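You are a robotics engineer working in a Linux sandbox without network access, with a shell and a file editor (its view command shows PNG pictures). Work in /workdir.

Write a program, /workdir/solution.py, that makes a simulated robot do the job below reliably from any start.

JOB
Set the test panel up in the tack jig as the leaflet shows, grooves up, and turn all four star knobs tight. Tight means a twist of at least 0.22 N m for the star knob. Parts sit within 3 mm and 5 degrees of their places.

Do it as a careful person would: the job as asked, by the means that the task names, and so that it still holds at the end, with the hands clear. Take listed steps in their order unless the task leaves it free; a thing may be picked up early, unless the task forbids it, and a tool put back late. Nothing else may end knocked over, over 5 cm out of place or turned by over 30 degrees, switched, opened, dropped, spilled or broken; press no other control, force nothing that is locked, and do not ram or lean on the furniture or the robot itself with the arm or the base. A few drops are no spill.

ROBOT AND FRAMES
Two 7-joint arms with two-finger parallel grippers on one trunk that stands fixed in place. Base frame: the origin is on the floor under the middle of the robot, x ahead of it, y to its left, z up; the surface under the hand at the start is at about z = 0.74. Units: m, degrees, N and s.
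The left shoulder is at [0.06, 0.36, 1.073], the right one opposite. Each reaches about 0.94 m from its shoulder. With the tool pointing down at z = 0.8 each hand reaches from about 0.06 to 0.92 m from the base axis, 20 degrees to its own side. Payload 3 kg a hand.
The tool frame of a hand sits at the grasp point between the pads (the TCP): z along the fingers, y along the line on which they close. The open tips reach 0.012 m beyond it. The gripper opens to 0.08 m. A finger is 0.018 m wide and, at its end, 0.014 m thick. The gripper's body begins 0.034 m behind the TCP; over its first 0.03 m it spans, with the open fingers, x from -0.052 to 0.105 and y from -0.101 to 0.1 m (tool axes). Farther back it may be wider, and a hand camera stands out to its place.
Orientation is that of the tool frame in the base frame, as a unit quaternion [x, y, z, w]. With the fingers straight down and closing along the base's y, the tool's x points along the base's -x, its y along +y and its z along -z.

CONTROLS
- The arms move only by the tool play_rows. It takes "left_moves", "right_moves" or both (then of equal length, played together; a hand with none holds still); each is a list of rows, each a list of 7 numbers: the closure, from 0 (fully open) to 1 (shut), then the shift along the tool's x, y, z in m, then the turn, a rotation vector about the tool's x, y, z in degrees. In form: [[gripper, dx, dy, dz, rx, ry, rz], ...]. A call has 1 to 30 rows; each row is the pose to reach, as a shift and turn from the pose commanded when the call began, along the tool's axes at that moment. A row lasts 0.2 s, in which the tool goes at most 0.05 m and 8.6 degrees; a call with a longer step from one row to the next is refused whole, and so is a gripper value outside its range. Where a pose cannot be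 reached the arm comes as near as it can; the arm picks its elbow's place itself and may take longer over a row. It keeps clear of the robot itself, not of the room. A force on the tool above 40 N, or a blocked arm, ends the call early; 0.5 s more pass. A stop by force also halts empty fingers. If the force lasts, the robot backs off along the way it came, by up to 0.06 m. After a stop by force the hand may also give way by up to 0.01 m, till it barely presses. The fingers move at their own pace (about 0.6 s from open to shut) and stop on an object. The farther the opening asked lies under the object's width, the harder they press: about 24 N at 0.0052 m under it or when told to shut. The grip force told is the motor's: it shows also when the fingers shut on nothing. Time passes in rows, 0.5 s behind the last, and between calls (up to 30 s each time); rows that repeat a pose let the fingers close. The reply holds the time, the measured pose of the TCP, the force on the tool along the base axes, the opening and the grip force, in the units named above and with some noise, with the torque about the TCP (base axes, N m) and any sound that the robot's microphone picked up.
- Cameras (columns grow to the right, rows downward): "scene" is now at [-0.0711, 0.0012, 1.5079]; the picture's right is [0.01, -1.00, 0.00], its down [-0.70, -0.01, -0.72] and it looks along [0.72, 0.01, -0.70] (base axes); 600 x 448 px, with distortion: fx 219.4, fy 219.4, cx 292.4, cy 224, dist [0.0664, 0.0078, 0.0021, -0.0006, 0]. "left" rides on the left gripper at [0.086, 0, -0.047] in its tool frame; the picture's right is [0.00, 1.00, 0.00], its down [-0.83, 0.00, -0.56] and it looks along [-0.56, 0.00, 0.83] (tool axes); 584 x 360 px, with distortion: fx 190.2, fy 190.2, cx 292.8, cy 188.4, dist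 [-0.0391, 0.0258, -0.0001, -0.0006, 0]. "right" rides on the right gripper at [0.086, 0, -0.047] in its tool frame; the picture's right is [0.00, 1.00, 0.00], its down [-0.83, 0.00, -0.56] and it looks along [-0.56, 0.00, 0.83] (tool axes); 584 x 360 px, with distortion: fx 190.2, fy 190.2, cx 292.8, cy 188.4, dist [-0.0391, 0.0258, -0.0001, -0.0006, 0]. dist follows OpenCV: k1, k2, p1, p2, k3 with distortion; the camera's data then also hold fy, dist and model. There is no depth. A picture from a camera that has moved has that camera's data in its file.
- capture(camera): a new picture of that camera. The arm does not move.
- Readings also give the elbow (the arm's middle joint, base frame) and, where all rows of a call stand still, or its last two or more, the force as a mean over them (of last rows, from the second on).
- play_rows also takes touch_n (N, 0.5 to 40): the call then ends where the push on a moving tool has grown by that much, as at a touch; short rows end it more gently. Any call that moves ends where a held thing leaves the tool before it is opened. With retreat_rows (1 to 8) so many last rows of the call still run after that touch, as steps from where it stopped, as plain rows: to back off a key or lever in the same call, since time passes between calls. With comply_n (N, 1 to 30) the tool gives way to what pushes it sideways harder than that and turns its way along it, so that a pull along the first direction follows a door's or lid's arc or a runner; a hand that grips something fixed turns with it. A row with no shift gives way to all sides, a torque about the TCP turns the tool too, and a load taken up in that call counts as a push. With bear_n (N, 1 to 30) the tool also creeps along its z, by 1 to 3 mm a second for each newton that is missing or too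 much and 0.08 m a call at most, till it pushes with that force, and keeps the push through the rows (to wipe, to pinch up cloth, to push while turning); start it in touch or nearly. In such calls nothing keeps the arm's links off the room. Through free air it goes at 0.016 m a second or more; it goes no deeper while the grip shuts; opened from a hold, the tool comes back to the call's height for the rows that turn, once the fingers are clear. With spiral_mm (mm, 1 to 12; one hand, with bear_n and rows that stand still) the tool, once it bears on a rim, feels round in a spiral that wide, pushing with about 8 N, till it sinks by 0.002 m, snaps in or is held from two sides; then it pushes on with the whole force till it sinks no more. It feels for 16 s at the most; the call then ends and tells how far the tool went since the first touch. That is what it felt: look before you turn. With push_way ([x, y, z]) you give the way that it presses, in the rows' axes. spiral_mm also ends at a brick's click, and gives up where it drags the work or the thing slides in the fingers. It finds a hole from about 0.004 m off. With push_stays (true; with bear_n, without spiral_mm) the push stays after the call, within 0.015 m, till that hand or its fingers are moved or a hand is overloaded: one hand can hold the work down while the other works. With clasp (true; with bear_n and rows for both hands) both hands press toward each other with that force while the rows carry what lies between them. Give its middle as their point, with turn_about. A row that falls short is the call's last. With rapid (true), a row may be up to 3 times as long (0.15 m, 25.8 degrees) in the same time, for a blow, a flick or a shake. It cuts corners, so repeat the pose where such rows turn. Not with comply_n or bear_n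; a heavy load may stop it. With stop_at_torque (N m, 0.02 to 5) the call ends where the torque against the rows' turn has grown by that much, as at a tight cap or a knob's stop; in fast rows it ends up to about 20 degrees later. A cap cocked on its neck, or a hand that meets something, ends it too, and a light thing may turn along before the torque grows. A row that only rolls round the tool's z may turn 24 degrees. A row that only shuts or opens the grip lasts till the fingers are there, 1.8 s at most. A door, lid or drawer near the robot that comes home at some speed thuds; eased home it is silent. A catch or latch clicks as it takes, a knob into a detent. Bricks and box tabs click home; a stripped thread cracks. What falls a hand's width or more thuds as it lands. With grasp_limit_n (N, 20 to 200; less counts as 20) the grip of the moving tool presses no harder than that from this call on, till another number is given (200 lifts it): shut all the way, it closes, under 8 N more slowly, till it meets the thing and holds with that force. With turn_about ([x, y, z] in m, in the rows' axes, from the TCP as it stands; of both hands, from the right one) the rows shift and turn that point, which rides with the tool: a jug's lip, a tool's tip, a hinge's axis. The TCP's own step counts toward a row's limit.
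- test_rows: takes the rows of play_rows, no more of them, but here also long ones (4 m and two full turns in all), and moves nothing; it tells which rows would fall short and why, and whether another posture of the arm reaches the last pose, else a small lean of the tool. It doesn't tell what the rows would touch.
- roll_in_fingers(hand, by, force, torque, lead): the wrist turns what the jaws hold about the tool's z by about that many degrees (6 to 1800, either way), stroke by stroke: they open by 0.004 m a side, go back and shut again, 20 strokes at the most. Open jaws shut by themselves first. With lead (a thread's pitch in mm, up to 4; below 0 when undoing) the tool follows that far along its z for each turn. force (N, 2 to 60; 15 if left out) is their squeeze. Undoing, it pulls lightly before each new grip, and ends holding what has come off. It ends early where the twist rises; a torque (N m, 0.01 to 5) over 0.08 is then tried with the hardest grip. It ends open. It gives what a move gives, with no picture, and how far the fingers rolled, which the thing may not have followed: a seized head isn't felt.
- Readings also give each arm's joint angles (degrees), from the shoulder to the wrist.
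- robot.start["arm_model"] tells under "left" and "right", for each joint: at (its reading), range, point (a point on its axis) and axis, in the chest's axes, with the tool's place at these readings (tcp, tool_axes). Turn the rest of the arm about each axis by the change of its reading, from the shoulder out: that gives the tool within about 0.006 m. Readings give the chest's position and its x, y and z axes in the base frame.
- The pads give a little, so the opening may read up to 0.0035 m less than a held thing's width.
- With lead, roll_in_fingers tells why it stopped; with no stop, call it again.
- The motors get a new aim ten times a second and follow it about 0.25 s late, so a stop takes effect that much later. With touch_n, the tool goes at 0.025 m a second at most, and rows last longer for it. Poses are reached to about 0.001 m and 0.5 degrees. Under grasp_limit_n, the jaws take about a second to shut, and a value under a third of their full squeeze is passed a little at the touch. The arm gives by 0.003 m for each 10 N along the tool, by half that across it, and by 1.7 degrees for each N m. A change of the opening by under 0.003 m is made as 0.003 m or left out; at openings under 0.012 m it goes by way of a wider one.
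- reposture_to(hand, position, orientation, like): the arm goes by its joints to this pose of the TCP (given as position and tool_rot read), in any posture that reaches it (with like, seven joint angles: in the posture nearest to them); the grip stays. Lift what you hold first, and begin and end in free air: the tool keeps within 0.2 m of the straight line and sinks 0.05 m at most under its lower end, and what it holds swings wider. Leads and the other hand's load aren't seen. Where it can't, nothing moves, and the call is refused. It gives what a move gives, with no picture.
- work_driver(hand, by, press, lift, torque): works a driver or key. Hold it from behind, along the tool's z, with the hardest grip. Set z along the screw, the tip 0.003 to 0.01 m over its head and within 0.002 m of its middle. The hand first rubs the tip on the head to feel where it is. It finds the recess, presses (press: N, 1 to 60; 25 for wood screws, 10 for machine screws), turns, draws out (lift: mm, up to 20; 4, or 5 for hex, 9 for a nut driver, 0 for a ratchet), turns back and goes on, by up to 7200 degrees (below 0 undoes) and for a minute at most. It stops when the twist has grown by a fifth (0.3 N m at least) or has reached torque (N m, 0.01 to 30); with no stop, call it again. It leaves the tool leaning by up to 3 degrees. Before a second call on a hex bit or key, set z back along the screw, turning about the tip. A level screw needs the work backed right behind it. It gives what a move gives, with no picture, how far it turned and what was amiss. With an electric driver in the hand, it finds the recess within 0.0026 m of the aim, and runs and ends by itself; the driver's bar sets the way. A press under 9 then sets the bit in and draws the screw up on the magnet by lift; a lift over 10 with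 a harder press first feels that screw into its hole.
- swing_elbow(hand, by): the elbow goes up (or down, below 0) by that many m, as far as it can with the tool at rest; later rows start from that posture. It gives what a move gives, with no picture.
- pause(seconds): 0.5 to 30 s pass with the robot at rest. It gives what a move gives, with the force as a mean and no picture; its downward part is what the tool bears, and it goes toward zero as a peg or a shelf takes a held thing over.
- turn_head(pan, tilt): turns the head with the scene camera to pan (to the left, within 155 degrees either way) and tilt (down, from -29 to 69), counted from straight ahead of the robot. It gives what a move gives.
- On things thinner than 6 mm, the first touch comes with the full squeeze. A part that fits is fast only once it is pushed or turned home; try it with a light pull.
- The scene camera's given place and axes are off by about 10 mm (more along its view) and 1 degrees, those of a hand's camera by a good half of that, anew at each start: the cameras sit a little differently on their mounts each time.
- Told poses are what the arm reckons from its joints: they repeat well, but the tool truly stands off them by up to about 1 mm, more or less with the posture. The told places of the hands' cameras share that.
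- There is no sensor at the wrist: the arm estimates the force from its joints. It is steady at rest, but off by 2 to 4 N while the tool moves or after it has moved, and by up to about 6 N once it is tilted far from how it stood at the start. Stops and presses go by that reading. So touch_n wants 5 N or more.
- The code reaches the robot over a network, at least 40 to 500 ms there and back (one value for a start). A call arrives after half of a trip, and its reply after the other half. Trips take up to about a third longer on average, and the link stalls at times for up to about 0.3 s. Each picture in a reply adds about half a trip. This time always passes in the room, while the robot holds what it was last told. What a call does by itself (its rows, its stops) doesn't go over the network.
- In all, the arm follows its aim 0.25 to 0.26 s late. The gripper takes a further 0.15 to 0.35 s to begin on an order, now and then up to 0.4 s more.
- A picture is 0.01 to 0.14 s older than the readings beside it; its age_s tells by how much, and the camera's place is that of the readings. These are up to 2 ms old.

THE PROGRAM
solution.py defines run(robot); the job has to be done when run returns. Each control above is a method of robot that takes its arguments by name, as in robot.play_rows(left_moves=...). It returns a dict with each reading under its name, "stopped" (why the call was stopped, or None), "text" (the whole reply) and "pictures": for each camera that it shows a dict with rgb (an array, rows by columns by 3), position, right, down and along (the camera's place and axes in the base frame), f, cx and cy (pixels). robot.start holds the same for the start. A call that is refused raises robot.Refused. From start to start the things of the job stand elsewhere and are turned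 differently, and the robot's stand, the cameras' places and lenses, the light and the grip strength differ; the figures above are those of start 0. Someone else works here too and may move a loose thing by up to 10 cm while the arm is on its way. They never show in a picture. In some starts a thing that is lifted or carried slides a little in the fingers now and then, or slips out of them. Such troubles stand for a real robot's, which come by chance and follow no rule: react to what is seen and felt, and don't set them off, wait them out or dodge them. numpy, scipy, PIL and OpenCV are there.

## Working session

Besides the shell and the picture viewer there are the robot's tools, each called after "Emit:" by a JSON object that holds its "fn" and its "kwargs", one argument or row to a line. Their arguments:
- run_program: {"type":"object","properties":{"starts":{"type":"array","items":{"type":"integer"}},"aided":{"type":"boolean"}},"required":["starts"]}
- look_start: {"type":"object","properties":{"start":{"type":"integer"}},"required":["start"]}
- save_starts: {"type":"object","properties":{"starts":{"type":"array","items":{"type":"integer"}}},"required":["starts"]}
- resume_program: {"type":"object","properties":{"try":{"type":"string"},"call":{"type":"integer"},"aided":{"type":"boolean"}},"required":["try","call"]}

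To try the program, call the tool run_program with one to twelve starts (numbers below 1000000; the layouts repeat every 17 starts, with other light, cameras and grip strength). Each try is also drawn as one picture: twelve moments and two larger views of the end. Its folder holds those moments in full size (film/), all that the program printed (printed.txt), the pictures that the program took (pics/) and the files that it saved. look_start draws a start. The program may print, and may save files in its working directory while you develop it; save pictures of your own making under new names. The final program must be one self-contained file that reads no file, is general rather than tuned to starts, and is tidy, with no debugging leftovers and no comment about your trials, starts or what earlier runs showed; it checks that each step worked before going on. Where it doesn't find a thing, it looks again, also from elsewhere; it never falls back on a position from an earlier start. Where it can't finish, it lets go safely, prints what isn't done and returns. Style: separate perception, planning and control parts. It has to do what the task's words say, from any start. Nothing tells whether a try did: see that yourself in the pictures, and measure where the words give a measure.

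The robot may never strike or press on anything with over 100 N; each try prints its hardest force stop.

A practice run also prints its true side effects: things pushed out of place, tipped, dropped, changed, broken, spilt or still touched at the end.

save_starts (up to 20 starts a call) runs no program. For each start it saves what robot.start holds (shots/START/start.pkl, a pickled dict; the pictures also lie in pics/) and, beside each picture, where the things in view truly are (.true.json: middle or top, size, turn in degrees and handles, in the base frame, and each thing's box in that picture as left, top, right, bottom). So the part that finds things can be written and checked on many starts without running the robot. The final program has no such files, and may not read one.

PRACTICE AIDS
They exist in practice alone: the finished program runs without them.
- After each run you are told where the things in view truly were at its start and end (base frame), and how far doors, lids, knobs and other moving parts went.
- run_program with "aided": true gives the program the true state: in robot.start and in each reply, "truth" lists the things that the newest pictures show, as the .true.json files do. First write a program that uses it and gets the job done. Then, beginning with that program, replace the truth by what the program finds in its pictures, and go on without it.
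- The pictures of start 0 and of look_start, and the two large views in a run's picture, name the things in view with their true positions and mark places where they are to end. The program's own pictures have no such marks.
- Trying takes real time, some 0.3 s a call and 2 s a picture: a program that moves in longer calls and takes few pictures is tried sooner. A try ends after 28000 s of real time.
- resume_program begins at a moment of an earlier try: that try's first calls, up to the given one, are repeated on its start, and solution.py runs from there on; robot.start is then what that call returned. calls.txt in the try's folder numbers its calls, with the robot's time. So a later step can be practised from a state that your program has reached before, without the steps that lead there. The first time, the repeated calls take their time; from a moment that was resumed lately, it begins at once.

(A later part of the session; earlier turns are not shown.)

```bash
cd /workdir/dev; cat src/30_edges.py src/40_finding.py
```

```text
# ======================================================================
# Perception: pictures and edge fitting
# ======================================================================

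class HandCamera:
    """A hand's camera: where it is said to sit on the tool, and where it is found to sit."""

    def __init__(self, told):
        self.told = told
        self.error = np.zeros(6)
        self.table_tone = None

    @property
    def mount(self):
        return self.told @ Pose.twist(self.error)


def ramp(values, low, high):
    return np.clip((values - low) / (high - low), 0, 1)


def camera_pose(picture):
    u, _, vt = np.linalg.svd(np.array([picture["right"], picture["down"], picture["along"]], float).T)
    return Pose(picture["position"], u @ vt)


class View:
    """One picture with its camera; hand pictures also know the tool's pose and opening."""

    def __init__(self, picture, camera=None, opening=0.08):
        self.lens = Lens(picture)
        self.told = camera_pose(picture)
        self.camera = camera
        self.opening = opening
        self.rgb = np.asarray(picture["rgb"])[..., :3]
        self.smooth = cv2.GaussianBlur(self.rgb.astype(np.float32), (0, 0), 0.6)
        self.tool = self.told @ camera.told.inv() if camera else None
        self.blockers = [(gripper_model(round(opening, 3), False), self.tool)] if camera else []

    @property
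    def pose(self):
        return self.told @ Pose.twist(self.camera.error) if self.camera else self.told

    def project(self, points, pose=None):
        pose = pose or self.pose
        return self.lens.project((points - pose.p) @ pose.R)

    def ground(self, pixels, z):
        """The points at height z that these pixels show."""
        pose = self.pose
        ways = self.lens.rays(pixels) @ pose.R.T
        return pose.p + ways * ((z - pose.p[2]) / np.minimum(ways[:, 2:], -1e-3))

    def frames(self, points, margin=3):
        """Which points fall inside the picture."""
        pose = self.pose
        q = (points - pose.p) @ pose.R
        uv = self.lens.project(q)
        h, w = self.rgb.shape[:2]
        return ((q[..., 2] > 0.02) & (uv[..., 0] > margin) & (uv[..., 0] < w - 1 - margin)
                & (uv[..., 1] > margin) & (uv[..., 1] < h - 1 - margin))

    def shows(self, points, others=(), grow=0.002):
        """Which points are in the picture and behind neither the gripper nor the other (model, pose) pairs."""
        seen = self.frames(points)
        eye = self.pose.p
        for (model, pose), margin in [(b, grow) for b in self.blockers] + [(o, 0.0) for o in others]:
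            index = np.flatnonzero(seen)
            seen[index[model.hides(pose, eye, points[index], margin)]] = False
        return seen

    @cached_property
    def tone(self):
        """Per pixel: log(red / green), log(blue / green) and log(green)."""
        logs = np.log(cv2.GaussianBlur(self.rgb.astype(np.float32), (0, 0), 0.9) + 4)
        return np.dstack([logs[..., 0] - logs[..., 1], logs[..., 2] - logs[..., 1], logs[..., 1]])

    @cached_property
    def colours(self):
        """How much each pixel looks like each material, judged against the table top in the same picture."""
        table = self.camera.table_tone
        for _ in range(2):
            like = self.tone[(np.abs(self.tone - table) < (0.06, 0.08, 0.9)).all(-1)]
            if len(like) > 3000:
                table = np.median(like, axis=0)
        red, blue, light = np.moveaxis(self.tone - table.astype(np.float32), -1, 0)
        neutral = ramp(blue, 0.10, 0.24) * ramp(blue, 0.58, 0.44)
        return {"metal": neutral * ramp(light, -1.4, -0.9),
                "black": np.maximum(neutral * ramp(light, 0.5, 0.0), ramp(light, -0.8, -1.1) * ramp(red, 0.2, 0.1)),
                "dark": neutral * ramp(light, -0.15, -0.40),
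                "blue": ramp(blue, 0.40, 0.60),
                "copper": ramp(red, 0.07, 0.20),
                "yellow": ramp(blue, -0.25, -0.55) * ramp(red, 0.25, 0.12),
                "brass": ramp(blue, -0.05, -0.25),
                "table": ramp(np.abs(blue), 0.20, 0.10) * ramp(np.abs(red), 0.14, 0.07) * ramp(light, -1.0, -0.7)}

    @cached_property
    def clear(self):
        """A mask of the pixels that the gripper leaves free."""
        h, w = self.rgb.shape[:2]
        pixels = np.stack(np.meshgrid(np.arange(0, w, 2), np.arange(0, h, 2)), -1)
        free = self.shows(self.pose(unit(self.lens.rays(pixels)) * 0.3), grow=0.001).reshape(pixels.shape[:2])
        return cv2.resize(cv2.erode(free.astype(np.float32), np.ones((3, 3)), borderValue=0), (w, h))

    def sample(self, pixels, image=None):
        image = self.smooth if image is None else image
        shape = pixels.shape[:-1]
        flat = pixels.reshape(-1, 2).astype(np.float32)
        padded = np.zeros((-(-len(flat) // 256) * 256 + 256, 2), np.float32)
        padded[:len(flat)] = flat
        values = cv2.remap(image, padded.reshape(-1, 256, 2), None, cv2.INTER_LINEAR, borderMode=cv2.BORDER_REPLICATE)
        return values.reshape(-1, *image.shape[2:])[:len(flat)].reshape(*shape, *image.shape[2:])


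class EdgeSet:
    """The visible edge points of a posed model in one view, and the picture edges found next to them."""

    STEP = 0.5

    def __init__(self, view, model, pose, others=(), choose=None, rim_only=False):
        self.view, self.model = view, model
        points = pose(model.points)
        to_eye = unit(view.pose.p - points)
        facing_upper = ((model.upper @ pose.R.T) * to_eye).sum(1)
        facing_lower = ((model.lower @ pose.R.T) * to_eye).sum(1)
        outline = facing_upper * facing_lower < 0
        usable = outline | (model.sharp & (np.maximum(facing_upper, facing_lower) > 0))
        if choose is not None:
            usable &= choose(model, facing_upper, facing_lower)
        index = np.flatnonzero(usable)
        index = index[view.shows(points[index], [(model, pose), *others])]
        pixels = view.project(points[index])
        along = view.project(points[index] + 0.001 * model.tangents[index] @ pose.R.T) - pixels
        long_enough = np.linalg.norm(along, axis=1) > 0.15
        self.index, self.pixels, self.along = index[long_enough], pixels[long_enough], unit(along[long_enough])
        self.local = model.points[self.index]
        self.normal = self.along[:, ::-1] * (1, -1)
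        front = np.where((facing_upper > 0)[:, None], model.upper, model.lower)[self.index]
        back = np.where((facing_upper > 0)[:, None], model.lower, model.upper)[self.index]
        outward = unit(back - front * (back * front).sum(1, keepdims=True)) @ pose.R.T
        away = view.project(points[self.index] + 0.001 * outward) - self.pixels
        self.normal *= np.where((away * self.normal).sum(1) < 0, -1, 1)[:, None]
        if rim_only and len(self.index):
            beside = view.pose(unit(view.lens.rays(self.pixels + 2 * self.normal)) * 2.0)
            rim = ~model.hides(pose, view.pose.p, beside) | (model.tags[self.index] == "hole")
            self.index, self.pixels, self.along, self.normal, self.local = (
                values[rim] for values in (self.index, self.pixels, self.along, self.normal, self.local))

    def profiles(self, reach, image=None):
        """Picture values across each edge point, from inside the face outward."""
        offsets = np.arange(-reach - 1, reach + 1.01, self.STEP)
        spots = (self.pixels[:, None, None] + offsets[None, :, None, None] * self.normal[:, None, None]
                 + np.array([-1.0, 0.0, 1.0])[None, None, :, None] * self.along[:, None, None])
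        return offsets, self.view.sample(spots, image).mean(2)

    def search(self, reach, polarity=None, floor=3.0):
        """Find the edge near each point. Polarity is +1 for a face brighter than its outside, -1 for darker."""
        offsets, values = self.profiles(reach)
        change = values[:, 2:] - values[:, :-2]
        grey = change.mean(2)
        strength = np.sqrt(grey ** 2 + 4 * ((change - grey[..., None]) ** 2).mean(2))
        if polarity is not None:
            sign = polarity[self.index][:, None]
            strength = np.where(sign == 0, strength, np.maximum(-sign * grey, 0))
        return self._take_peaks(offsets[1:-1], strength, reach, floor)

    def search_colour(self, reach, colour):
        """Find, near each point, where this colour ends."""
        offsets, values = self.profiles(reach + 1, self.view.colours[colour])
        return self._take_peaks(offsets[3:-3], np.maximum(values[:, :-6] - values[:, 6:], 0), reach, 0.15)

    def _take_peaks(self, offsets, strength, reach, floor):
        inner = strength[:, 1:-1]
        peak = (inner >= strength[:, :-2]) & (inner > strength[:, 2:])
        merit = np.where(peak, np.sqrt(inner), 0) * np.exp(-0.5 * (offsets[1:-1] / (0.7 * reach)) ** 2)
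        best = merit.argmax(1) + 1
        rows = np.arange(len(best))
        a, b, c = strength[rows, best - 1], strength[rows, best], strength[rows, best + 1]
        fraction = np.clip(0.5 * (a - c) / np.minimum(a - 2 * b + c, -1e-6), -0.5, 0.5)
        self.offset = offsets[best] + fraction * self.STEP
        self.found = self.pixels + self.offset[:, None] * self.normal
        self.weight = np.where(merit.max(1, initial=0) > 0, np.clip((b - floor) / (3 * floor), 0, 1), 0)
        return self

    def misfit(self, pose, camera=None):
        """Pixels from the model's edges at this pose to the edges that were found."""
        return ((self.view.project(pose(self.local), camera) - self.found) * self.normal).sum(1)

    def matched(self, within=1.0):
        return (np.abs(self.offset) < within) & (self.weight > 0.1)


def robust_fit(misfit, weight, start, spread, scale, rounds=3):
    """Gauss-Newton with Cauchy weights; the parameters are drawn toward zero with the given spreads."""
    x = np.array(start, float)
    for _ in range(rounds):
        r = misfit(x)
        J = np.column_stack([(misfit(x + step) - r) / 1e-5 for step in np.eye(len(x)) * 1e-5])
        w = weight / (1 + (r / scale) ** 2) / max(scale, 1.0) ** 2
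        prior = 1 / np.asarray(spread, float) ** 2
        information = J.T @ (J * w[:, None]) + np.diag(prior)
        x -= np.linalg.solve(information, J.T @ (w * r) + prior * x)
    return x, information
# ======================================================================
# Perception: finding the jig and the parts
# ======================================================================

@dataclass(eq=False)
class Thing:
    """A part at a pose, how well pictures showed it there, and whether that was from close by and several sides."""
    kind: Kind
    pose: Pose
    score: float = 0.0
    sure: bool = False

    @property
    def body(self):
        return self.kind.model, self.pose

    @property
    def centre(self):
        return self.pose(self.kind.middle)

    @property
    def is_upright(self):
        return self.pose.tilt < 3

    def distance_to(self, pose):
        """How far the part would have to move at any point to be at this pose, or at one that looks the same."""
        corners = self.kind.model.corners
        return min(np.linalg.norm((self.pose @ symmetry)(corners) - pose(corners), axis=1).max() for symmetry in self.kind.symmetries)


class TopView:
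    """Several pictures laid over each other as one map of a level plane."""

    CELL = 0.0025

    def __init__(self, views, low, high):
        self.views = views
        xs, ys = (np.arange(low[k], high[k], self.CELL) for k in (0, 1))
        self.cells = np.stack(np.meshgrid(xs, ys, indexing="ij"), -1)

    def layer(self, colour, z):
        """The share of this colour in each cell at height z; near and steep views count most, unseen cells are 0.4."""
        points = np.dstack([self.cells, np.full(self.cells.shape[:2], z)]).astype(np.float32)
        total, weight = 0.4e-4, 1e-4
        for view in self.views:
            way = view.pose.p - points
            fineness = ramp(way[..., 2] / np.linalg.norm(way, axis=-1) ** 3, 1.5, 40)
            share, clear = np.moveaxis(view.sample(view.project(points), np.dstack([view.colours[colour], view.clear])), -1, 0)
            total, weight = total + fineness * clear * share, weight + fineness * clear
        return (total / weight).astype(np.float32)

    def table_outline(self, z):
        """The convex outline of the table top."""
        mask = cv2.morphologyEx((self.layer("table", z) > 0.6).astype(np.uint8), cv2.MORPH_OPEN, np.ones((7, 7)))
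        _, labels, stats, _ = cv2.connectedComponentsWithStats(mask)
        large = np.isin(labels, 1 + np.flatnonzero(stats[1:, 4] > 0.2 * stats[1:, 4].max()))
        return cv2.convexHull(self.cells[large].astype(np.float32))

    def within(self, pose, half):
        return (np.abs((self.cells - pose.p[:2]) @ pose.R[:2, :2]) < half).all(-1)

    def rectangles(self, colour, z, half, yaws, count, taken=(), least=0.3):
        """The best level poses for a rectangle of this colour and half size, clear of the taken things."""
        share = self.layer(colour, z)
        for thing in taken:
            share[self.within(thing.pose, thing.kind.half + 0.002)] = 0
        reach = int((np.hypot(*half) + 0.012) / self.CELL)
        grid = np.stack(np.meshgrid(*[np.arange(-reach, reach + 1) * self.CELL] * 2, indexing="ij"), -1)
        best, best_yaw = np.full(share.shape, -1.0), np.zeros(share.shape)
        for yaw in yaws:
            beyond = (np.abs(grid @ turn(UP, yaw)[:2, :2]) - half).max(-1)
            inside, ring = ramp(beyond, 0.001, -0.001), ramp(np.abs(beyond - 0.006), 0.005, 0.003)
            score = cv2.filter2D(share, -1, (inside / inside.sum() - ring / ring.sum()).astype(np.float32))
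            best_yaw[score > best] = yaw
            best = np.maximum(best, score)
        found = []
        while len(found) < count and best.max() > least:
            cell = np.unravel_index(best.argmax(), best.shape)
            found.append(Pose.flat(*self.cells[cell], z, best_yaw[cell]))
            best[self.within(found[-1], np.array(half) * 1.4 + 0.004)] = -1
        return found


def nudged(pose, v):
    """The pose shifted by v[0:3] and turned about the vertical by v[3] radians."""
    return Pose(pose.p + v[:3], turn(UP, np.degrees(v[3])) @ pose.R)


def jig_edges(model, facing_upper, facing_lower):
    fittings = np.isin(model.tags, ("frame", "rail", "hole"))
    return (model.upper[:, 2] > 0.99) & (fittings | ((model.tags == "plate") & (facing_lower < 0)))


JIG_POLARITY = np.where(JIG.model.tags == "plate", 0, 1)


def find_jig(views, table_z):
    """The rough pose of the jig: the dark rectangle of its plate."""
    z = table_z + PLATE_THICKNESS
    top = TopView(views, (0.35, -0.5), (1.1, 0.5))
    found = top.rectangles(JIG.colour, z, (0.110, 0.140), np.arange(-45, 46, 3), 1, least=0.35)
    return found[0] if found else None


def calibrate(views, jig):
    """Fit the jig's pose and the camera's mounting error to pictures from several sides; None if they don't agree."""
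    camera, x = views[0].camera, np.zeros(10)
    for reach in (12, 12, 9, 7, 5, 4, 3, 2, 2):
        sets = [EdgeSet(view, JIG.model, nudged(jig, x), choose=jig_edges).search(reach, JIG_POLARITY) for view in views]

        def misfit(v):
            return np.concatenate([e.misfit(nudged(jig, v), e.view.told @ Pose.twist(v[4:])) for e in sets])

        spread = [0.05, 0.05, 0.01, 0.2] + [0.01] * 3 + [0.02] * 3
        x, _ = robust_fit(misfit, np.concatenate([e.weight for e in sets]), x, spread, max(reach / 4, 0.5))
        camera.error = x[4:]
    return nudged(jig, x) if np.concatenate([e.matched() for e in sets]).mean() > 0.8 else None


def top_edges(model, facing_upper, facing_lower):
    return model.upper[:, 2] > 0.6


def telling_edges(kind, pose, view, others):
    """Bright metal mirrors the table in its sides, so only its top shows well; other parts show by their outline."""
    if kind.colour == "metal":
        return EdgeSet(view, kind.model, pose, others, top_edges)
    return EdgeSet(view, kind.model, pose, others, rim_only=True)


def fit_upright(kind, pose, views, others=(), by_colour=True):
    """Slide and turn an upright part till its edges meet those in the pictures, at first perhaps by its colour."""
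    x = np.zeros(4)
    views = [v for v in views if v.frames(pose(kind.model.cloud)).mean() > 0.3]
    for reach in ((9, 5, 3, 2) if by_colour else (6, 4, 3, 2)) if views else ():
        sets = [telling_edges(kind, nudged(pose, x), view, others) for view in views]
        sets = [e.search_colour(reach, kind.colour) if by_colour and reach > 3 else e.search(reach) for e in sets]
        x, _ = robust_fit(lambda v: np.concatenate([e.misfit(nudged(pose, v)) for e in sets]),
                          np.concatenate([e.weight for e in sets]), x, (0.01, 0.01, 1e-5, 0.2), max(reach / 4, 0.5), 2)
    pose = nudged(pose, x)
    return Thing(kind, pose, likeness(kind, pose, views, others))


def top_points(kind, pose):
    points, normals = kind.model.skin
    return pose(points[(normals @ pose.R.T)[:, 2] > 0.8])


def likeness(kind, pose, views, others=()):
    """From 0 to 1: how well the pictures show this part at this pose, by its colour and its edges."""
    tops = top_points(kind, pose)
    fills, edges = [], []
    for view in views:
        seen = view.shows(tops, [(kind.model, pose), *others])
        if seen.mean() > 0.25:
            fills.append(view.sample(view.project(tops[seen]), view.colours[kind.colour]))
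            e = telling_edges(kind, pose, view, others).search(2.5, floor=3.0)
            edges.append(e.weight * np.exp(-0.5 * (e.offset / 0.9) ** 2))
    if not edges or not len(np.concatenate(edges)):
        return 0.0
    return float(ramp(np.concatenate(fills).mean(), 0.2, 0.8) * np.concatenate(edges).mean())


def refit(kind, pose, views, others):
    """An upright part that should be about at this pose, as the pictures show it."""
    return max((fit_upright(kind, pose, views, others, by_colour) for by_colour in (True, False)), key=lambda fit: fit.score)


def is_in_sight(thing, views, others):
    """Whether at least two pictures show most of the thing's top from close by."""
    tops = top_points(thing.kind, thing.pose)
    return sum((view.shows(tops, [thing.body, *others]) & (np.linalg.norm(tops - view.pose.p, axis=1) < 0.3)).mean() > 0.6
               for view in views) >= 2


def is_gone(thing, view, others):
    """Whether the picture plainly shows bare table where the thing should be."""
    tops = top_points(thing.kind, thing.pose)
    seen = view.shows(tops, [thing.body, *others]) & (np.linalg.norm(tops - view.pose.p, axis=1) < 0.35)
    return seen.mean() > 0.5 and view.sample(view.project(tops[seen]), view.colours["table"]).mean() > 0.45


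def guesses(kind, top, table_z, count, taken):
    """Rough poses at which the map shows something like this part's top."""
    half, height, foot = kind.half, kind.height, table_z
    yaws = np.arange(0, 180, 3 if kind.is_long else 15)
    if kind in (MIDDLE, SILL):
        half, height = (0.024, 0.080), 0.027
    elif kind is KNOB:
        half, yaws = (0.015, 0.015), (0,)
    elif kind is PIN:
        half, yaws, foot = (0.009, 0.009), (0,), table_z + RACK_FLOOR
    return [pose.raised(-height) for pose in top.rectangles(kind.colour, foot + height, half, yaws, count, taken, 0.2)]


def best_fit(kinds, guess, views, others):
    """The likeliest part near a rough pose, among these kinds and the turns that look alike from afar."""
    fits = []
    for kind in kinds:
        plank = kind in (MIDDLE, SILL)
        for angle, step in itertools.product({SILL: (0, 180), TAB: (0, 90), KNOB: (0, 20, 40)}.get(kind, (0,)),
                                             (-0.006, 0, 0.006) if plank else (0,)):
            fits.append(fit_upright(kind, guess @ Pose.flat(step, 0, 0, angle), views, others, by_colour=not plank))
    return max(fits, key=lambda thing: thing.score)


def overlap(a, b):
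    return (a.kind.model.distance(a.pose.inv()(b.pose(b.kind.model.cloud))) < -0.003).any()


def stands_alone(thing, views, known):
    """From 0 to 1: whether there is table top round the part, and its looks aren't just those of a known thing."""
    (a, b), steps = thing.kind.half + 0.010, np.linspace(-1, 1, 12)
    ring = thing.pose([point for t in steps for s in SIGNS for point in ((s * a, t * b, 0), (t * a, s * b, 0))])
    tops = top_points(thing.kind, thing.pose)[::3]
    grey = [other.body for other in known if other.kind.colour in ("metal", "black", "dark")]
    around, fresh = [], []
    for view in views:
        spots = ring[view.shows(ring, [thing.body, *(other.body for other in known)])]
        around += list(view.sample(view.project(spots), view.colours["table"] + view.colours["yellow"]))
        behind = view.ground(view.project(tops), thing.pose.p[2])
        if view.shows(tops).mean() > 0.5:
            fresh.append(view.shows(behind, grey).mean())
    return float(ramp(np.mean(around or [1]), 0.3, 0.6) * ramp(max(fresh, default=0), 0.2, 0.6))


def find_parts(top, table_z, wanted, known=(), least=0.35):
    """Upright parts on the table: up to wanted[kind] of each kind, apart from the known things."""
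    found = []
    for group in ((CLAMP, BACKING), (MIDDLE, SILL), (KNOB, TAB, PIN), (RACK,)):
        taken, fits = [*known, *found], []
        others = [thing.body for thing in taken]
        for kinds in [group] if SILL in group else [(kind,) for kind in group]:
            count = sum(wanted.get(kind, 0) for kind in kinds)
            apart = [thing for thing in taken if {thing.kind, kinds[0]} != {PIN, RACK}]
            for guess in guesses(kinds[0], top, table_z, count + 5, apart) if count else ():
                near = sorted(top.views, key=lambda view: np.linalg.norm(view.pose.p - guess.p))[:4]
                if stands_alone(Thing(kinds[0], guess), near, apart) > 0.2:
                    fits.append(best_fit(kinds, guess, near, others))
                    fits[-1].score *= stands_alone(fits[-1], near, apart)
        for thing in sorted(fits, key=lambda thing: -thing.score):
            room = sum(other.kind is thing.kind for other in found) < wanted.get(thing.kind, 0)
            clash = any(overlap(other, thing) for other in (*known, *found) if {thing.kind, other.kind} != {PIN, RACK})
            if room and thing.score > least and not clash:
                found.append(thing)
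    return found


def fit_jig(jig, view, others):
    """The jig's pose as this one picture shows it, which takes out the arm's own error at this place."""
    x = np.zeros(4)
    for reach in (5, 3, 2):
        edges = EdgeSet(view, JIG.model, nudged(jig, x), others, jig_edges).search(reach, JIG_POLARITY)
        x, _ = robust_fit(lambda v: edges.misfit(nudged(jig, v)), 0.3 * edges.weight, x,
                          (0.001, 0.001, 0.0003, 0.01), max(reach / 4, 0.5), 2)
    return nudged(jig, x)


def fit_held(kind, held, view, others):
    """Shift a part between the pads till its edges meet those in the picture; the pose is in the tool's frame."""
    x = np.zeros(3)
    for reach in (5, 4, 3, 2):
        edges = EdgeSet(view, kind.model, view.tool @ held.shifted(x), others).search(reach)
        x, _ = robust_fit(lambda v: edges.misfit(view.tool @ held.shifted(v)), 0.3 * edges.weight, x,
                          (0.003, 0.0005, 0.001), max(reach / 4, 0.5), 2)
    return held.shifted(x)
```

```bash
cd /workdir/dev; cat t_k1.py; cat nv.sh tv.sh; cat t_v.py; cat t_p4.py; ls; ls /workdir /workdir/tries 2>/dev/null | head -50
```

```text
from rl import *
import re
def joints(reach,pose):
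    a=pose.R[:,2]; off=pose.p-0.207*a-reach.shoulder; f=unit(reach.wrist(pose))
    for _ in range(4):
        u=unit(f-a*(f@a)); w=off-0.088*u; d=np.linalg.norm(w)
        e=np.arcsin(w[2]/d)-np.arccos(min((d*d+0.3928**2-0.3266**2)/(2*d*0.3928),1))-np.radians(12.1)
        h=unit(w*(1,1,0)); f=h*np.cos(e)+UP*np.sin(e)
    x,y,z=f@pose.R; c=np.mean(reach.ROLL_RANGE)
    up=UP*np.cos(e)-h*np.sin(e); side=np.cross(UP,h)
    return np.degrees(np.arctan2(-a@side,-a@up)),np.degrees(np.arccos(z)),c+wrap(-reach.sign*np.degrees(np.arctan2(y,-x))-c)
if __name__=='__main__':
  rows=[]
  for d in sorted(glob.glob('/workdir/runs/018_*')):
    r=Run(os.path.basename(d)); S=pickle.load(open(d+'/snaps.pkl','rb')); st=S[min(S)]['start']; reach={s:Reach(st,s) for s in('left','right')}
    T={int(m[1]):(m[2],float(m[3]),float(m[4])) for l in open(d+'/trace.txt') if (m:=re.match(r'\[(\d+)\] \S+ \S+ (\w+) .*j4=(\S+) j7=(\S+)',l))}
    for p,c,o,n in r.raw:
        if c and n-1 in T:
            side,j4,j7=T[n-1]; tool=camera_pose(p)@Pose(c[0][1],c[0][2]).inv()
            j=joints(reach[side],tool); rows.append((int(d[-2:]),n,side=='left',round(Pose(R=tool.R@POINTING_DOWN).tilt),j4,j7,reach[side].roll(tool)-j7,j[2]-j7,j[0],j[1]))
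  R=np.array(rows,float); R[:,6:8]=wrap(R[:,6:8]); np.set_printoptions(suppress=True,linewidth=150)
  for lo,hi in((0,5),(5,15),(15,25),(25,35),(35,45),(45,70)):
    k=(R[:,3]>=lo)&(R[:,3]<hi); print(lo,k.sum(),'old',np.percentile(abs(R[k,6]),[50,90,100]).round(),'new',np.percentile(abs(R[k,7]),[50,90,100]).round(),'j6min',R[k,9].min().round())
  print(R[(abs(R[:,7])>12)|(R[:,3]>=40)].round()[:45])
#!/bin/bash
# nv.sh RUN from to : notes, compact
f=$(ls -d /workdir/runs/$1*|head -1)
awk -v a=${2:-0} -v b=${3:-99999} '{n=substr($1,2)+0; if($1~/^\[/&&n>=a&&n<=b)print}' $f/notes.txt | sed 's/, /,/g; s/\.0\b//g; s/-0\b\([],]\)/0\1/g; s/  */ /g; s/ tilt 0//; s/ open.*//' | cut -c1-${4:-150}
#!/bin/bash
f=$(ls -d /workdir/runs/$1*|head -1)
awk -v a=${2:-0} -v b=${3:-99999} '{n=substr($1,2)+0; if(n>=a&&n<=b)print}' $f/trace.txt | sed "s/, /,/g; s/play_rows //; s/'push_way': [^]]*\]//; s/ T=[^]]*\]//; s/ stop=/ /; s/None \[\]//; s/stopped in row//; s/the force on the tool changed.*/touch/; s/{} //; s/ hand)/)/" | cut -c1-${4:-190}
# t_v.py RUN scale cols call.. : the pictures taken at or before these calls, with overlay of traced results
from rl import *
import sys
r=Run(sys.argv[1]); ims=[]
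for c in map(int,sys.argv[4:]):
    v=r.at(c); th=[]
    for f,n,a,k,res,t in r.log:
        if n==v.call:
            a=r.rich(a); res=r.rich(res)
            if f=='find_held': th.append(Thing(a[0],v.tool@res))
            elif f=='end_shows': th.append(a[0])
            elif isinstance(res,Thing): th.append(res)
    im=overlay(v,th,int(sys.argv[2]),label=False); cv2.putText(im,str(v.call),(5,15),0,.5,(255,255,0)); ims.append(im)
save(ims,int(sys.argv[3]))
from t_p2 import *
def snapbench(name,call=None):
    S=pickle.load(open(f'/workdir/runs/{name}/snaps.pkl','rb')); d=dict(S[call or min(S)]); r=Run.__new__(Run); st=d.pop('start'); d=r.rich(d)
    B=Bench({s:Reach(st,s) for s in('left','right')},d['jig'],d['outline']); B.loose=d['loose']; B.missing=d['missing']
    for i,t in d['fitted']: B.fitted[B.slots[i]]=t
    return B
if __name__=='__main__':
  for name in sys.argv[1:]:
    B=snapbench(name); out=[]
    while B.open_slots() and len(out)<12 and (m:=step(B,False)):
        if isinstance(m,Drag): out.append(f'drag {m.thing.kind.name[:4]} {np.round(m.shifts[-1][:2]*1000)} {lean_of(m.press.tool)}')
        elif not m.slot: out.append(f'move {m.thing.kind.name[:4]}')
    print(name,len(B.missing),'; '.join(out))
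base.py
build.py
cal.pkl
cal0.py
fitjig.py
geo.py
hdr.py
jig0.pkl
ld.py
lib.py
mont.py
nv.sh
old
rl.py
src
t_cal.py
t_col.py
t_d0.py
t_d1.py
t_d2.py
t_dbg.py
t_f1.py
t_f2.py
t_f3.py
t_find.py
t_g1.py
t_g2.py
t_g3.py
t_g4.py
t_h0.py
t_h1.py
t_h2.py
t_h3.py
t_id.py
t_ins.py
t_k1.py
t_k2.py
t_m.py
t_mask.py
t_p2.py
t_p3.py
t_p4.py
t_p5.py
t_p6.py
t_plan.py
t_roll.py
t_s1.py
t_v.py
tv.sh
x_collect.py
x_dev.py
x_exp.py
/workdir:
dev
pics
runs
shots
solution.py
start0
v
```

```bash
cd /workdir/dev; cat src/45_search.py; cat rl.py t_p2.py t_p3.py
```

```text
# ======================================================================
# Perception: a part that may lie any way
# ======================================================================

DIRECTIONS = 8


def edge_maps(view):
    """For each of some directions across an edge: per pixel, from 0 to 1, whether such an edge runs through it."""
    image = 20 * np.sqrt(view.smooth + 20)
    gx, gy = (cv2.Sobel(image, cv2.CV_32F, *order) / 8 for order in ((1, 0), (0, 1)))
    strengths, crests = [], []
    for angle in np.arange(DIRECTIONS) * np.pi / DIRECTIONS:
        cos, sin = float(np.cos(angle)), float(np.sin(angle))
        x, y = np.meshgrid(np.arange(-3, 4), np.arange(-3, 4))
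        along = np.exp(-((x * cos + y * sin) / 0.6) ** 2 - ((y * cos - x * sin) / 2.2) ** 2)
        change = cv2.filter2D(gx * cos + gy * sin, -1, along / along.sum())
        grey = change.mean(2)
        strength = np.sqrt(grey ** 2 + 4 * ((change - grey[..., None]) ** 2).mean(2))
        beside = [cv2.warpAffine(strength, np.array([[1, 0, k * cos], [0, 1, k * sin]]), grey.shape[::-1]) for k in (1, -1, 3, -3)]
        crests.append(np.where(strength >= np.maximum(*beside[:2]), strength - np.minimum(*beside[2:]), 0))
        strengths.append(strength)
    strengths = np.array(strengths)
    return (ramp(np.array(crests), 1.2, 6.0) * ramp(strengths / (strengths.max(0) + 1e-6), 0.7, 0.9)).astype(np.float32)


def widened(image, width):
    """Each value also counts nearby, fading out at about twice this many pixels."""
    result = grown = image
    for step in range(1, int(2 * width) + 1):
        grown = cv2.dilate(grown, cv2.getStructuringElement(cv2.MORPH_CROSS if step % 2 else cv2.MORPH_RECT, (3, 3)))
        result = np.maximum(result, grown * np.float32(np.exp(-0.5 * (step / width) ** 2)))
    return result


class Evidence:
    """What one picture shows of a kind of part, beyond the known things."""

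    def __init__(self, view, kind, known, table_z):
        self.view, self.kind, self.eye = view, kind, view.pose
        h, w = view.rgb.shape[:2]
        pixels = np.stack(np.meshgrid(np.arange(0, w, 2), np.arange(0, h, 2)), -1) + 0.5
        ways = unit(view.lens.rays(pixels)) @ self.eye.R.T
        ranges = [(table_z - self.eye.p[2]) / np.minimum(ways[:, 2], -1e-3)]
        ranges += [thing.kind.model.ranges(thing.pose, self.eye.p, ways) for thing in known]
        alike = np.array([False] + [TINTS[thing.kind.colour] == TINTS[kind.colour] for thing in known])[np.argmin(ranges, axis=0)]
        alike = cv2.resize(cv2.dilate(alike.reshape(pixels.shape[:2]).astype(np.float32), np.ones((3, 3))), (w, h))
        depth = cv2.resize(np.min(ranges, axis=0).reshape(pixels.shape[:2]).astype(np.float32), (w, h))
        self.depth = np.where(view.clear > 0.5, depth + 0.004, 0)
        self.fill = np.array([np.minimum(view.colours[kind.colour] - 0.5, 0.5 - 0.5 * alike), 2 * view.colours["brass"] - 0.7])
        self.explained = np.zeros((DIRECTIONS, h, w), np.float32)
        for thing in known:
            model = thing.kind.model
            _, spot, _ = self.trace(model.points[model.sharp][None], model.tangents[model.sharp][None], thing.pose.R[None], thing.pose.p[None])
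            for shift in (-1, 0, 1):
                self.explained[(spot[0] + shift) % DIRECTIONS, spot[1], spot[2]] = 1
        self.explained = np.array([cv2.dilate(layer, cv2.getStructuringElement(cv2.MORPH_ELLIPSE, (7, 7))) for layer in self.explained])
        self.edges = edge_maps(view) * (1 - self.explained) * view.clear
        self.merits = {}

    def merit(self, width):
        """Per direction and pixel: what an edge of the part earns there, if it may be this many pixels off."""
        if width not in self.merits:
            near = np.array([widened(layer, width) for layer in self.edges])
            chance = np.array([cv2.GaussianBlur(layer, (0, 0), 4 + 2 * width) for layer in near])
            self.merits[width] = near - 0.7 * chance - 0.2 * (1 - self.explained)
        return self.merits[width]

    def sees(self, points):
        """Which points, given in the camera's axes, are in plain sight, and their rows and columns."""
        u, v = np.moveaxis(np.rint(self.view.lens.project(points)).astype(np.int32), -1, 0)
        h, w = self.depth.shape
        u, v = np.clip(u, 0, w - 1), np.clip(v, 0, h - 1)
        seen = (points[..., 2] > 0.03) & ((points * points).sum(-1) < self.depth[v, u] ** 2)
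        return seen, v[seen], u[seen]

    def trace(self, points, tangents, R, p):
        """For edge points at many poses: whose each visible one is, its direction and pixel, and its pixels per metre."""
        turns = (self.eye.R.T @ R).transpose(0, 2, 1)
        points, tangents = points @ turns + ((p - self.eye.p) @ self.eye.R)[:, None], tangents @ turns
        seen, rows, columns = self.sees(points)
        points, tangents = points[seen], tangents[seen]
        along = (tangents[:, :2] - points[:, :2] * (tangents[:, 2:] / points[:, 2:])) / points[:, 2:]
        direction = np.rint(np.arctan2(along[:, 0], -along[:, 1]) * DIRECTIONS / np.pi).astype(int) % DIRECTIONS
        return np.nonzero(seen)[0], (direction, rows, columns), np.minimum(np.hypot(*along.T), 7) * self.view.lens.f[0]

    def support(self, R, p, width, count):
        """For many poses: the pixels of edge that speak for the part there, less those against, and the most there could be."""
        model = self.kind.model
        samples, lengths = model.aspects
        aspect = (np.einsum("nij,ni->nj", R, self.eye.p - p - R @ self.kind.middle) @ BEARINGS.T).argmax(1)
        index = samples[aspect, :count]
        owner, spot, size = self.trace(model.points[index], model.tangents[index], R, p)
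        size *= lengths[aspect][owner] / count
        merit, most = np.bincount(owner, self.merit(width)[spot] * size, len(p)), np.bincount(owner, size, len(p))
        pick = np.linspace(0, len(model.skin[0]) - 1, count).astype(int)
        points, normals = (values[pick] for values in model.skin)
        on_top = R[:, 2] @ normals.T > (0.5 if self.kind.colour == "metal" else -0.5)
        owner, index = np.nonzero(on_top & model.skin_aspects[aspect][:, pick])
        seen, rows, columns = self.sees((np.einsum("nij,nj->ni", R[owner], points[index]) + p[owner] - self.eye.p) @ self.eye.R)
        on_hub = (points[index[seen], 2] < 0.0119) & (self.kind is KNOB)
        fill = np.bincount(owner[seen], self.fill[on_hub.astype(int), rows, columns], len(p)) / (np.bincount(owner[seen], minlength=len(p)) + 1)
        return merit + 0.3 * fill * most, most

    def novelty(self, points):
        """How much that isn't explained shows about each point, and whether it is in sight."""
        edges = cv2.GaussianBlur(self.edges.max(0), (0, 0), 8)
        image = ramp(edges, 0.0, 0.12) + cv2.GaussianBlur(2 * np.maximum(self.fill[0], 0), (0, 0), 3)
        seen, rows, columns = self.sees((points - self.eye.p) @ self.eye.R)
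        values = np.zeros(len(points))
        values[seen] = image[rows, columns]
        return values, seen


TINTS = {"metal": "grey", "dark": "grey", "black": "grey", "blue": "blue", "copper": "copper", "yellow": "yellow"}


class Terrain:
    """The height of the table and the known things on it."""

    CELL = 0.002

    def __init__(self, things, table_z):
        self.heights = np.full((750, 1000), table_z, np.float32)
        for thing in things:
            points = thing.pose(thing.kind.model.cloud)
            np.maximum.at(self.heights, self.cell(points), points[:, 2])
        self.heights = cv2.erode(cv2.dilate(self.heights, np.ones((3, 3))), np.ones((4, 4)))

    def cell(self, points):
        return (np.clip(points[..., 0] / self.CELL, 0, 749).astype(int), np.clip((points[..., 1] + 1) / self.CELL, 0, 999).astype(int))

    def settle(self, kind, R, middles):
        """The positions at which the part touches down when it is let down in these orientations at these places."""
        cloud = kind.model.cloud
        cloud = np.vstack([cloud[:: len(cloud) // 150 + 1], kind.model.corners[:: len(kind.model.corners) // 50 + 1]])
        p = middles - R @ kind.middle
        points = cloud @ R.transpose(0, 2, 1) + p[:, None]
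        return p + UP * (self.heights[self.cell(points)] - points[..., 2]).max(1)[:, None]


def total_support(evidences, R, p, width, count):
    merit = np.zeros(len(p))
    for start in range(0, len(p), 4000):
        part = slice(start, start + 4000)
        merit[part] = sum(evidence.support(R[part], p[part], width, count)[0] for evidence in evidences)
    return merit


def best_apart(kind, R, p, merit, count, size):
    """The indices of the best poses, with just one of those that nearly fill the same space."""
    axes = R[:, :, 1 if kind.is_long else 2] * kind.model.radius
    keys = np.floor(np.column_stack([p + R @ kind.middle, axes]) / size).astype(int)
    order = np.argsort(-merit)[:count * 30]
    return order[np.sort(np.unique(keys[order], axis=0, return_index=True)[1])][:count]


def rough_poses(kind, evidences, terrain, area):
    """Scatter the part over the places where the pictures show something new, and breed the poses that fit best."""
    rng = np.random.default_rng(0)
    spots = np.column_stack([area, terrain.heights[terrain.cell(area)]])
    interest = np.zeros(len(spots))
    for height in (0.012, 0.025, 0.04) if kind.is_long else (0.012, 0.025):
        values, seen = np.sum([evidence.novelty(spots + UP * height) for evidence in evidences], axis=0)
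        interest = np.maximum(interest, values / (seen + 0.7))
    chances = interest ** 5 + 1e-9
    count = 40000
    middles = spots[rng.choice(len(spots), count, p=chances / chances.sum())] + rng.normal(0, 0.003, (count, 3))
    rests = np.array([rest.R for rest in kind.rests])[rng.integers(len(kind.rests), size=count)]
    tilts = rng.normal(0, (0.15 if kind.is_long else 0.35, 0.35, 0), (count, 3)) * (rng.random((count, 1)) < 0.4)
    R = (Rotation.from_rotvec(UP * rng.uniform(0, 2 * np.pi, (count, 1))) * Rotation.from_rotvec(tilts)).as_matrix() @ rests
    p = np.vstack([terrain.settle(kind, R[i:i + 4000], middles[i:i + 4000]) for i in range(0, count, 4000)])
    merit = total_support(evidences, R, p, 4, 32)
    for width, points, keep, size in ((4, 48, 300, 0.006), (4, 48, 200, 0.004), (2.5, 64, 120, 0.003), (2.5, 64, 80, 0.002),
                                      (1.5, 96, 50, 0.0015), (1.5, 96, 30, 0.001), (1.5, 160, 20, 0.0007)):
        best = np.repeat(best_apart(kind, R, p, merit, keep, 3 * size + 0.006), 6000 // keep // (points // 48))
        R, p = jiggled(kind, R[best], p[best], size * np.append(False, best[1:] == best[:-1]), terrain, rng)
        merit = total_support(evidences, R, p, width, points)
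    return [Pose(p[i], R[i]) for i in best_apart(kind, R, p, merit, 4, 0.015)]


def jiggled(kind, R, p, sizes, terrain, rng):
    """The poses shifted and turned at random, so that the part's ends move by about these sizes, and set down again."""
    extent = np.ptp(kind.model.corners, axis=0) / 2
    sizes = sizes[:, None] * (rng.random((len(p), 6)) < 0.5) * rng.normal(size=(len(p), 6))
    middles = p + R @ kind.middle + np.einsum("nij,nj->ni", R, sizes[:, :3] * (1, 3 if kind.is_long else 1, 1))
    R = R @ Rotation.from_rotvec(sizes[:, 3:] / np.sqrt(extent @ extent - extent ** 2)).as_matrix()
    return R, terrain.settle(kind, R, middles)


def fit_freely(kind, pose, views, others, reaches=(4, 3, 2, 2)):
    """Shift and turn a part in every way till its edges meet those in the pictures."""
    x, middle = np.zeros(6), Pose(kind.middle)

    def moved(v):
        return pose @ middle @ Pose.twist(v) @ middle.inv()

    for reach in reaches:
        sets = [EdgeSet(view, kind.model, moved(x), others).search(reach) for view in views]
        x, _ = robust_fit(lambda v: np.concatenate([e.misfit(moved(v)) for e in sets]),
                          np.concatenate([e.weight for e in sets]), x, [0.004] * 3 + [0.1] * 3, max(reach / 4, 0.5), 2)
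    return moved(x)


def squared_up(kind, pose, terrain):
    """The pose put right if the part nearly lies flat on something, in one of its rests."""
    centre, corners = pose(kind.middle), pose(kind.model.corners)
    levels = np.unique(terrain.heights[terrain.cell(pose(kind.model.cloud))])
    options = [(0.0045, pose)]
    for rest, symmetry in itertools.product(kind.rests, kind.symmetries):
        up = pose.R @ (rest @ symmetry).R[2]
        if up[2] > 0.97:
            level = pose.turned(np.cross(up, UP), np.degrees(np.arccos(min(up[2], 1))), centre)
            gaps = levels - level(kind.model.corners)[:, 2].min()
            level = level.raised(gaps[np.abs(gaps).argmin()])
            options.append((np.linalg.norm(level(kind.model.corners) - corners, axis=1).max(), level))
    return min(options, key=lambda option: option[0])[1]


def groove_contrast(pose, views, others):
    """How much more than a plain face a backing bar at this pose shows lengthwise streaks where its groove would be."""
    grid = np.stack(np.meshgrid(np.arange(-5, 5.1, 0.5), np.arange(-65, 66, 5), [15]), -1)[:, :, 0]
    points, contrasts = pose(grid * MM), []
    for view in views:
        to_eye = view.pose.p - points[:, 10]
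        seen = view.shows(points.reshape(-1, 3), others).reshape(grid.shape[:2]).all(1)
        seen &= (unit(to_eye) @ pose.R[:, 2] > 0.3) & (np.linalg.norm(to_eye, axis=1) < 0.25)
        if seen.sum() > 5:
            red = np.log(view.sample(view.project(points[seen]))[..., 0] + 4)
            contrasts.append(np.abs(np.median(red[:, 4:] + red[:, :-4] - 2 * red[:, 2:-2], axis=0)).max() - 0.035)
    return max(contrasts, default=0.0)


def right_way_up(kind, pose, views, others):
    """A bar's outline is the same upside down: a clamp bar then counts as upright, and a backing bar is told by its groove."""
    both = pose, pose.turned(pose.R[:, 1], 180, pose(kind.middle))
    if kind is BACKING:
        return max(both, key=lambda pose: groove_contrast(pose, views, others) + 0.003 * pose.R[2, 2])
    return min(both, key=lambda pose: pose.tilt) if kind is CLAMP else pose


def find_lying(kind, views, known, table_z, area, hints=()):
    """The likeliest pose of a part over these spots, however it lies; the hints are poses that it may well be at."""
    evidences = [Evidence(view, kind, known, table_z) for view in views]
    terrain, middle = Terrain(known, table_z), Pose(kind.middle)
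    others = [thing.body for thing in known]
    poses = rough_poses(kind, evidences, terrain, area)
    for axis, angle in (((0, 1, 0), 90), ((0, 1, 0), 180), ((0, 1, 0), 270), ((1, 0, 0), 180), (UP, 90), (UP, 180)):
        poses.append(poses[0] @ middle @ Pose(R=turn(axis, angle)) @ middle.inv())
    poses = [fit_freely(kind, pose, views, others) for pose in (*poses, *hints)]
    R, p = np.array([pose.R for pose in poses]), np.array([pose.p for pose in poses])
    merit, most = np.sum([evidence.support(R, p, 1.0, 160) for evidence in evidences], axis=0)
    best = merit.argmax()
    found = Thing(kind, right_way_up(kind, poses[best], views, others), merit[best] / (most[best] + 100))
    found.pose = next((hint for hint in hints if found.distance_to(hint) < 0.003), None) or squared_up(kind, found.pose, terrain)
    return found


def identify(kind, views, known, table_z, area, hints):
    """The likeliest part of this kind over these spots; it scores higher if the search for upright parts finds the same."""
    top = TopView(views, area.min(0) - kind.half.max(), area.max(0) + kind.half.max())
    standing = find_parts(top, table_z, {kind: 1}, known)
    if kind is PIN:
        standing = [pin for pin in standing if any(other.kind is RACK and overlap(other, pin) for other in known)]
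    found = find_lying(kind, views, known, table_z, area, [thing.pose for thing in standing] + hints)
    found.score += 0.08 * any(found.distance_to(thing.pose) < 0.003 for thing in standing)
    return found


def end_shows(thing, view, others):
    """Whether the edges at the end of a long part are where they should be, as far as the picture takes them in."""
    edges = EdgeSet(view, *thing.body, others, lambda model, *_: (model.upper[:, 2] > 0.6) & (np.abs(model.tangents[:, 1]) < 0.9))
    return len(edges.index) < 4 or edges.search(7).weight.mean() > 0.35


def find_held(kind, held, view, known, table_z):
    """The pose in the tool's frame of a part that may have slid down between the pads, and swung if it is long.

    Changes that are smaller than one picture can tell are left out."""
    down = unit((-UP @ view.tool.R) * (1, 0, 1))
    ways = np.array([down, (0, 1, 0), np.cross(down, (0, 1, 0))])
    along, swings = (np.arange(-3, 4), (-12, -9, -6, -4, 0, 4, 6, 9, 12)) if kind.is_long else ((0,), (0,))
    moves = np.array(list(itertools.product(np.arange(-2, 14, 0.5), (-0.8, -0.4, 0, 0.4, 0.8), along, swings)))
    turns = Rotation.from_rotvec(moves[:, 3:] * (0, 1, 0), degrees=True).as_matrix()
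    R, p = turns @ held.R, turns @ held.p + MM * moves[:, :3] @ ways
    merit, most = Evidence(view, kind, known, table_z).support(view.tool.R @ R, view.tool(p), 1.5, 96)
    merit = merit / (most.mean() + 1)
    best = (merit - 0.005 * np.minimum(np.abs(moves[:, :3]).sum(1), 8) - 0.1 * (moves[:, 3] != 0)).argmax()
    note('  slide', moves[best], round(merit[best], 2))
    seen = Pose(p[best], R[best])
    if kind.is_long:
        seen = fit_held(kind, seen, view, [thing.body for thing in known])
    slide = (seen(kind.middle) - held(kind.middle)) @ down
    return (seen if kind.is_long else held.shifted(down * slide)).shifted(-down * slide * (slide < 0.002))
from lib import *
KINDS={k.name:k for k in (BACKING,TAB,MIDDLE,SILL,PIN,CLAMP,KNOB,RACK,JIG)}
class Run:
    def __init__(s,name):
        s.dir=glob.glob(f'/workdir/runs/{name}*')[0]; s.log,s.raw=pickle.load(open(s.dir+'/log.pkl','rb')); s.cams={}; s.v={}
    def view(s,i):
        if i not in s.v:
            p,c,o,n=s.raw[i]; cam=None
            if c:
                key=tuple(c[1])
                if key not in s.cams: s.cams[key]=HandCamera(Pose(c[0][1],c[0][2])); s.cams[key].error=c[1]; s.cams[key].table_tone=c[2]
                cam=s.cams[key]
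            s.v[i]=View(p,cam,o); s.v[i].call=n
        return s.v[i]
    def at(s,call): return s.view([i for i,r in enumerate(s.raw) if r[3]<=call][-1])
    def rich(s,x):
        if isinstance(x,tuple):
            if x[0]=='Pose': return Pose(x[1],x[2])
            if x[0]=='Kind': return KINDS[x[1]]
            if x[0]=='Model': return KINDS[x[1]].model
            if x[0]=='Thing': return Thing(KINDS[x[1]],s.rich(x[2]),*x[3:])
            if x[0]=='View': return s.view(x[1])
        if isinstance(x,list): return [s.rich(y) for y in x]
        if isinstance(x,dict): return {k:s.rich(v) for k,v in x.items()}
        return x
    def calls(s,name): return [(n,s.rich(a),s.rich(k),s.rich(r),t) for f,n,a,k,r,t in s.log if f==name]
def M(v): return np.round(np.asarray(v)*1000,1).tolist()
def D(pose): return f"{M(pose.p)} {np.round(Rotation.from_matrix(pose.R).as_rotvec(degrees=True),1).tolist()}"
def around(view,pts,m=25):
    u=view.project(pts); h,w=view.rgb.shape[:2]
    return (*np.clip(u.min(0)-m,0,(w,h)),*np.clip(u.max(0)+m,0,(w,h)))
# planner dry run on an old snapshot
from rl import *
import time,sys
def oldbench(name):
    d=pickle.load(open(f'/workdir/runs/{name}/s0.pkl','rb')); r=Run.__new__(Run); st=d.pop('start'); d=r.rich(d)
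    B=Bench({s:Reach(st,s) for s in('left','right')},d['jig'],d['outline']); B.loose=d['loose']; return B
def lean_of(T): return round(np.degrees(np.arcsin(T.R[2,0])))
def describe(slot,m):
    if m is None: return f'NO MOVE {slot}'
    if isinstance(m,Drag): return f'DRAG {m.thing.kind.name} {M(m.thing.pose.p)} {M(m.shifts[-1])} lean {lean_of(m.press.tool)}'
    if m.slot: return f'FIT {slot} {m.side} {m.cost:.1f} lean {lean_of(m.grip.tool)}'
    return f'MOVE {m.thing.kind.name} {m.side} {m.cost:.1f} {M(m.thing.centre)} tilt {m.take.part.tilt:.0f}>{m.leave.part.tilt:.0f} lean {lean_of(m.take.tool)}>{lean_of(m.leave.tool)} w {M(m.grip.width)} to {M(m.leave.part.p)}'
def step(B,show=True):
    slot=B.open_slots()[0]; t=time.time(); m=B.next_move(slot)
    if show or m is None: print(describe(slot,m),f'{time.time()-t:.1f}s')
    if m is None: return None
    if isinstance(m,Drag): m.thing.pose=m.thing.pose.shifted(m.shifts[-1])
    elif m.slot: B.forget(m.thing); m.thing.pose=B.jig.pose@slot.place; B.fitted[slot]=m.thing
    else: m.thing.pose=m.leave.part
    return m
if __name__=='__main__':
    B=oldbench(sys.argv[1])
    while B.open_slots() and step(B): pass
# tidy planner on synthetic tumbles
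from t_p2 import *
def squared(kind,pose,B):
    v=max((r.R[2]@s.R for r in kind.rests for s in kind.symmetries),key=lambda v:v@pose.R[2]); up=pose.R@v; q=pose.turned(np.cross(up,UP),np.degrees(np.arccos(min(up[2],1)))); return q.raised(B.table_z-q(kind.model.corners)[:,2].min())
rng=np.random.default_rng(int(sys.argv[1])); kinds=[KINDS[k] for k in sys.argv[2].split(',')]
B=oldbench('014_start3')
for trial in range(int(sys.argv[3])):
    kind=kinds[trial%len(kinds)]
    B=oldbench('014_start3')
    for slot in B.slots:
        if slot.kind is kind: break
        t=[t for t in B.loose if t.kind is slot.kind][0]; B.forget(t); t.pose=B.jig.pose@slot.place; B.fitted[slot]=t
    t=[t for t in B.loose if t.kind is kind][0]; B.forget(t)
    ter=Terrain(B.things(),B.table_z)
    while True:
        rest=kind.rests[rng.integers(1,len(kind.rests))]; R=turn(UP,rng.uniform(0,360))@rest.R
        c=np.array([rng.uniform(.56,.85),rng.uniform(-.35,.3),0.8]); p=ter.settle(kind,R[None],c[None])[0]
        t.pose=Pose(p,R); low=t.pose(kind.model.corners)[:,2].min()-B.table_z
        if low<0.001 or abs(low-0.02)<0.001 and (np.abs(B.jig.pose.inv()(t.centre))[:2]<(0.1,0.13)).all(): break
    B.loose.append(t); out=[]; t0=time.time()
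    for k in range(4):
        if not B.is_astray(t): break
        m=B.tidy(t)
        if not m: out.append('NONE'); break
        out.append(f"{m.side[0]} {m.cost:.1f} >{m.leave.part.tilt:.0f} lean {lean_of(m.take.tool)}>{lean_of(m.leave.tool)} w{m.grip.width*1000:.0f} to {np.round(m.leave.part.p[:2],2)}"); t.pose=squared(kind,m.leave.part,B)
    print(kind.name[-4:],np.round(c[:2],2),f'z{low*1000:.0f} tilt {rest.tilt:.0f}',' | '.join(out),f'{time.time()-t0:.0f}s')
```

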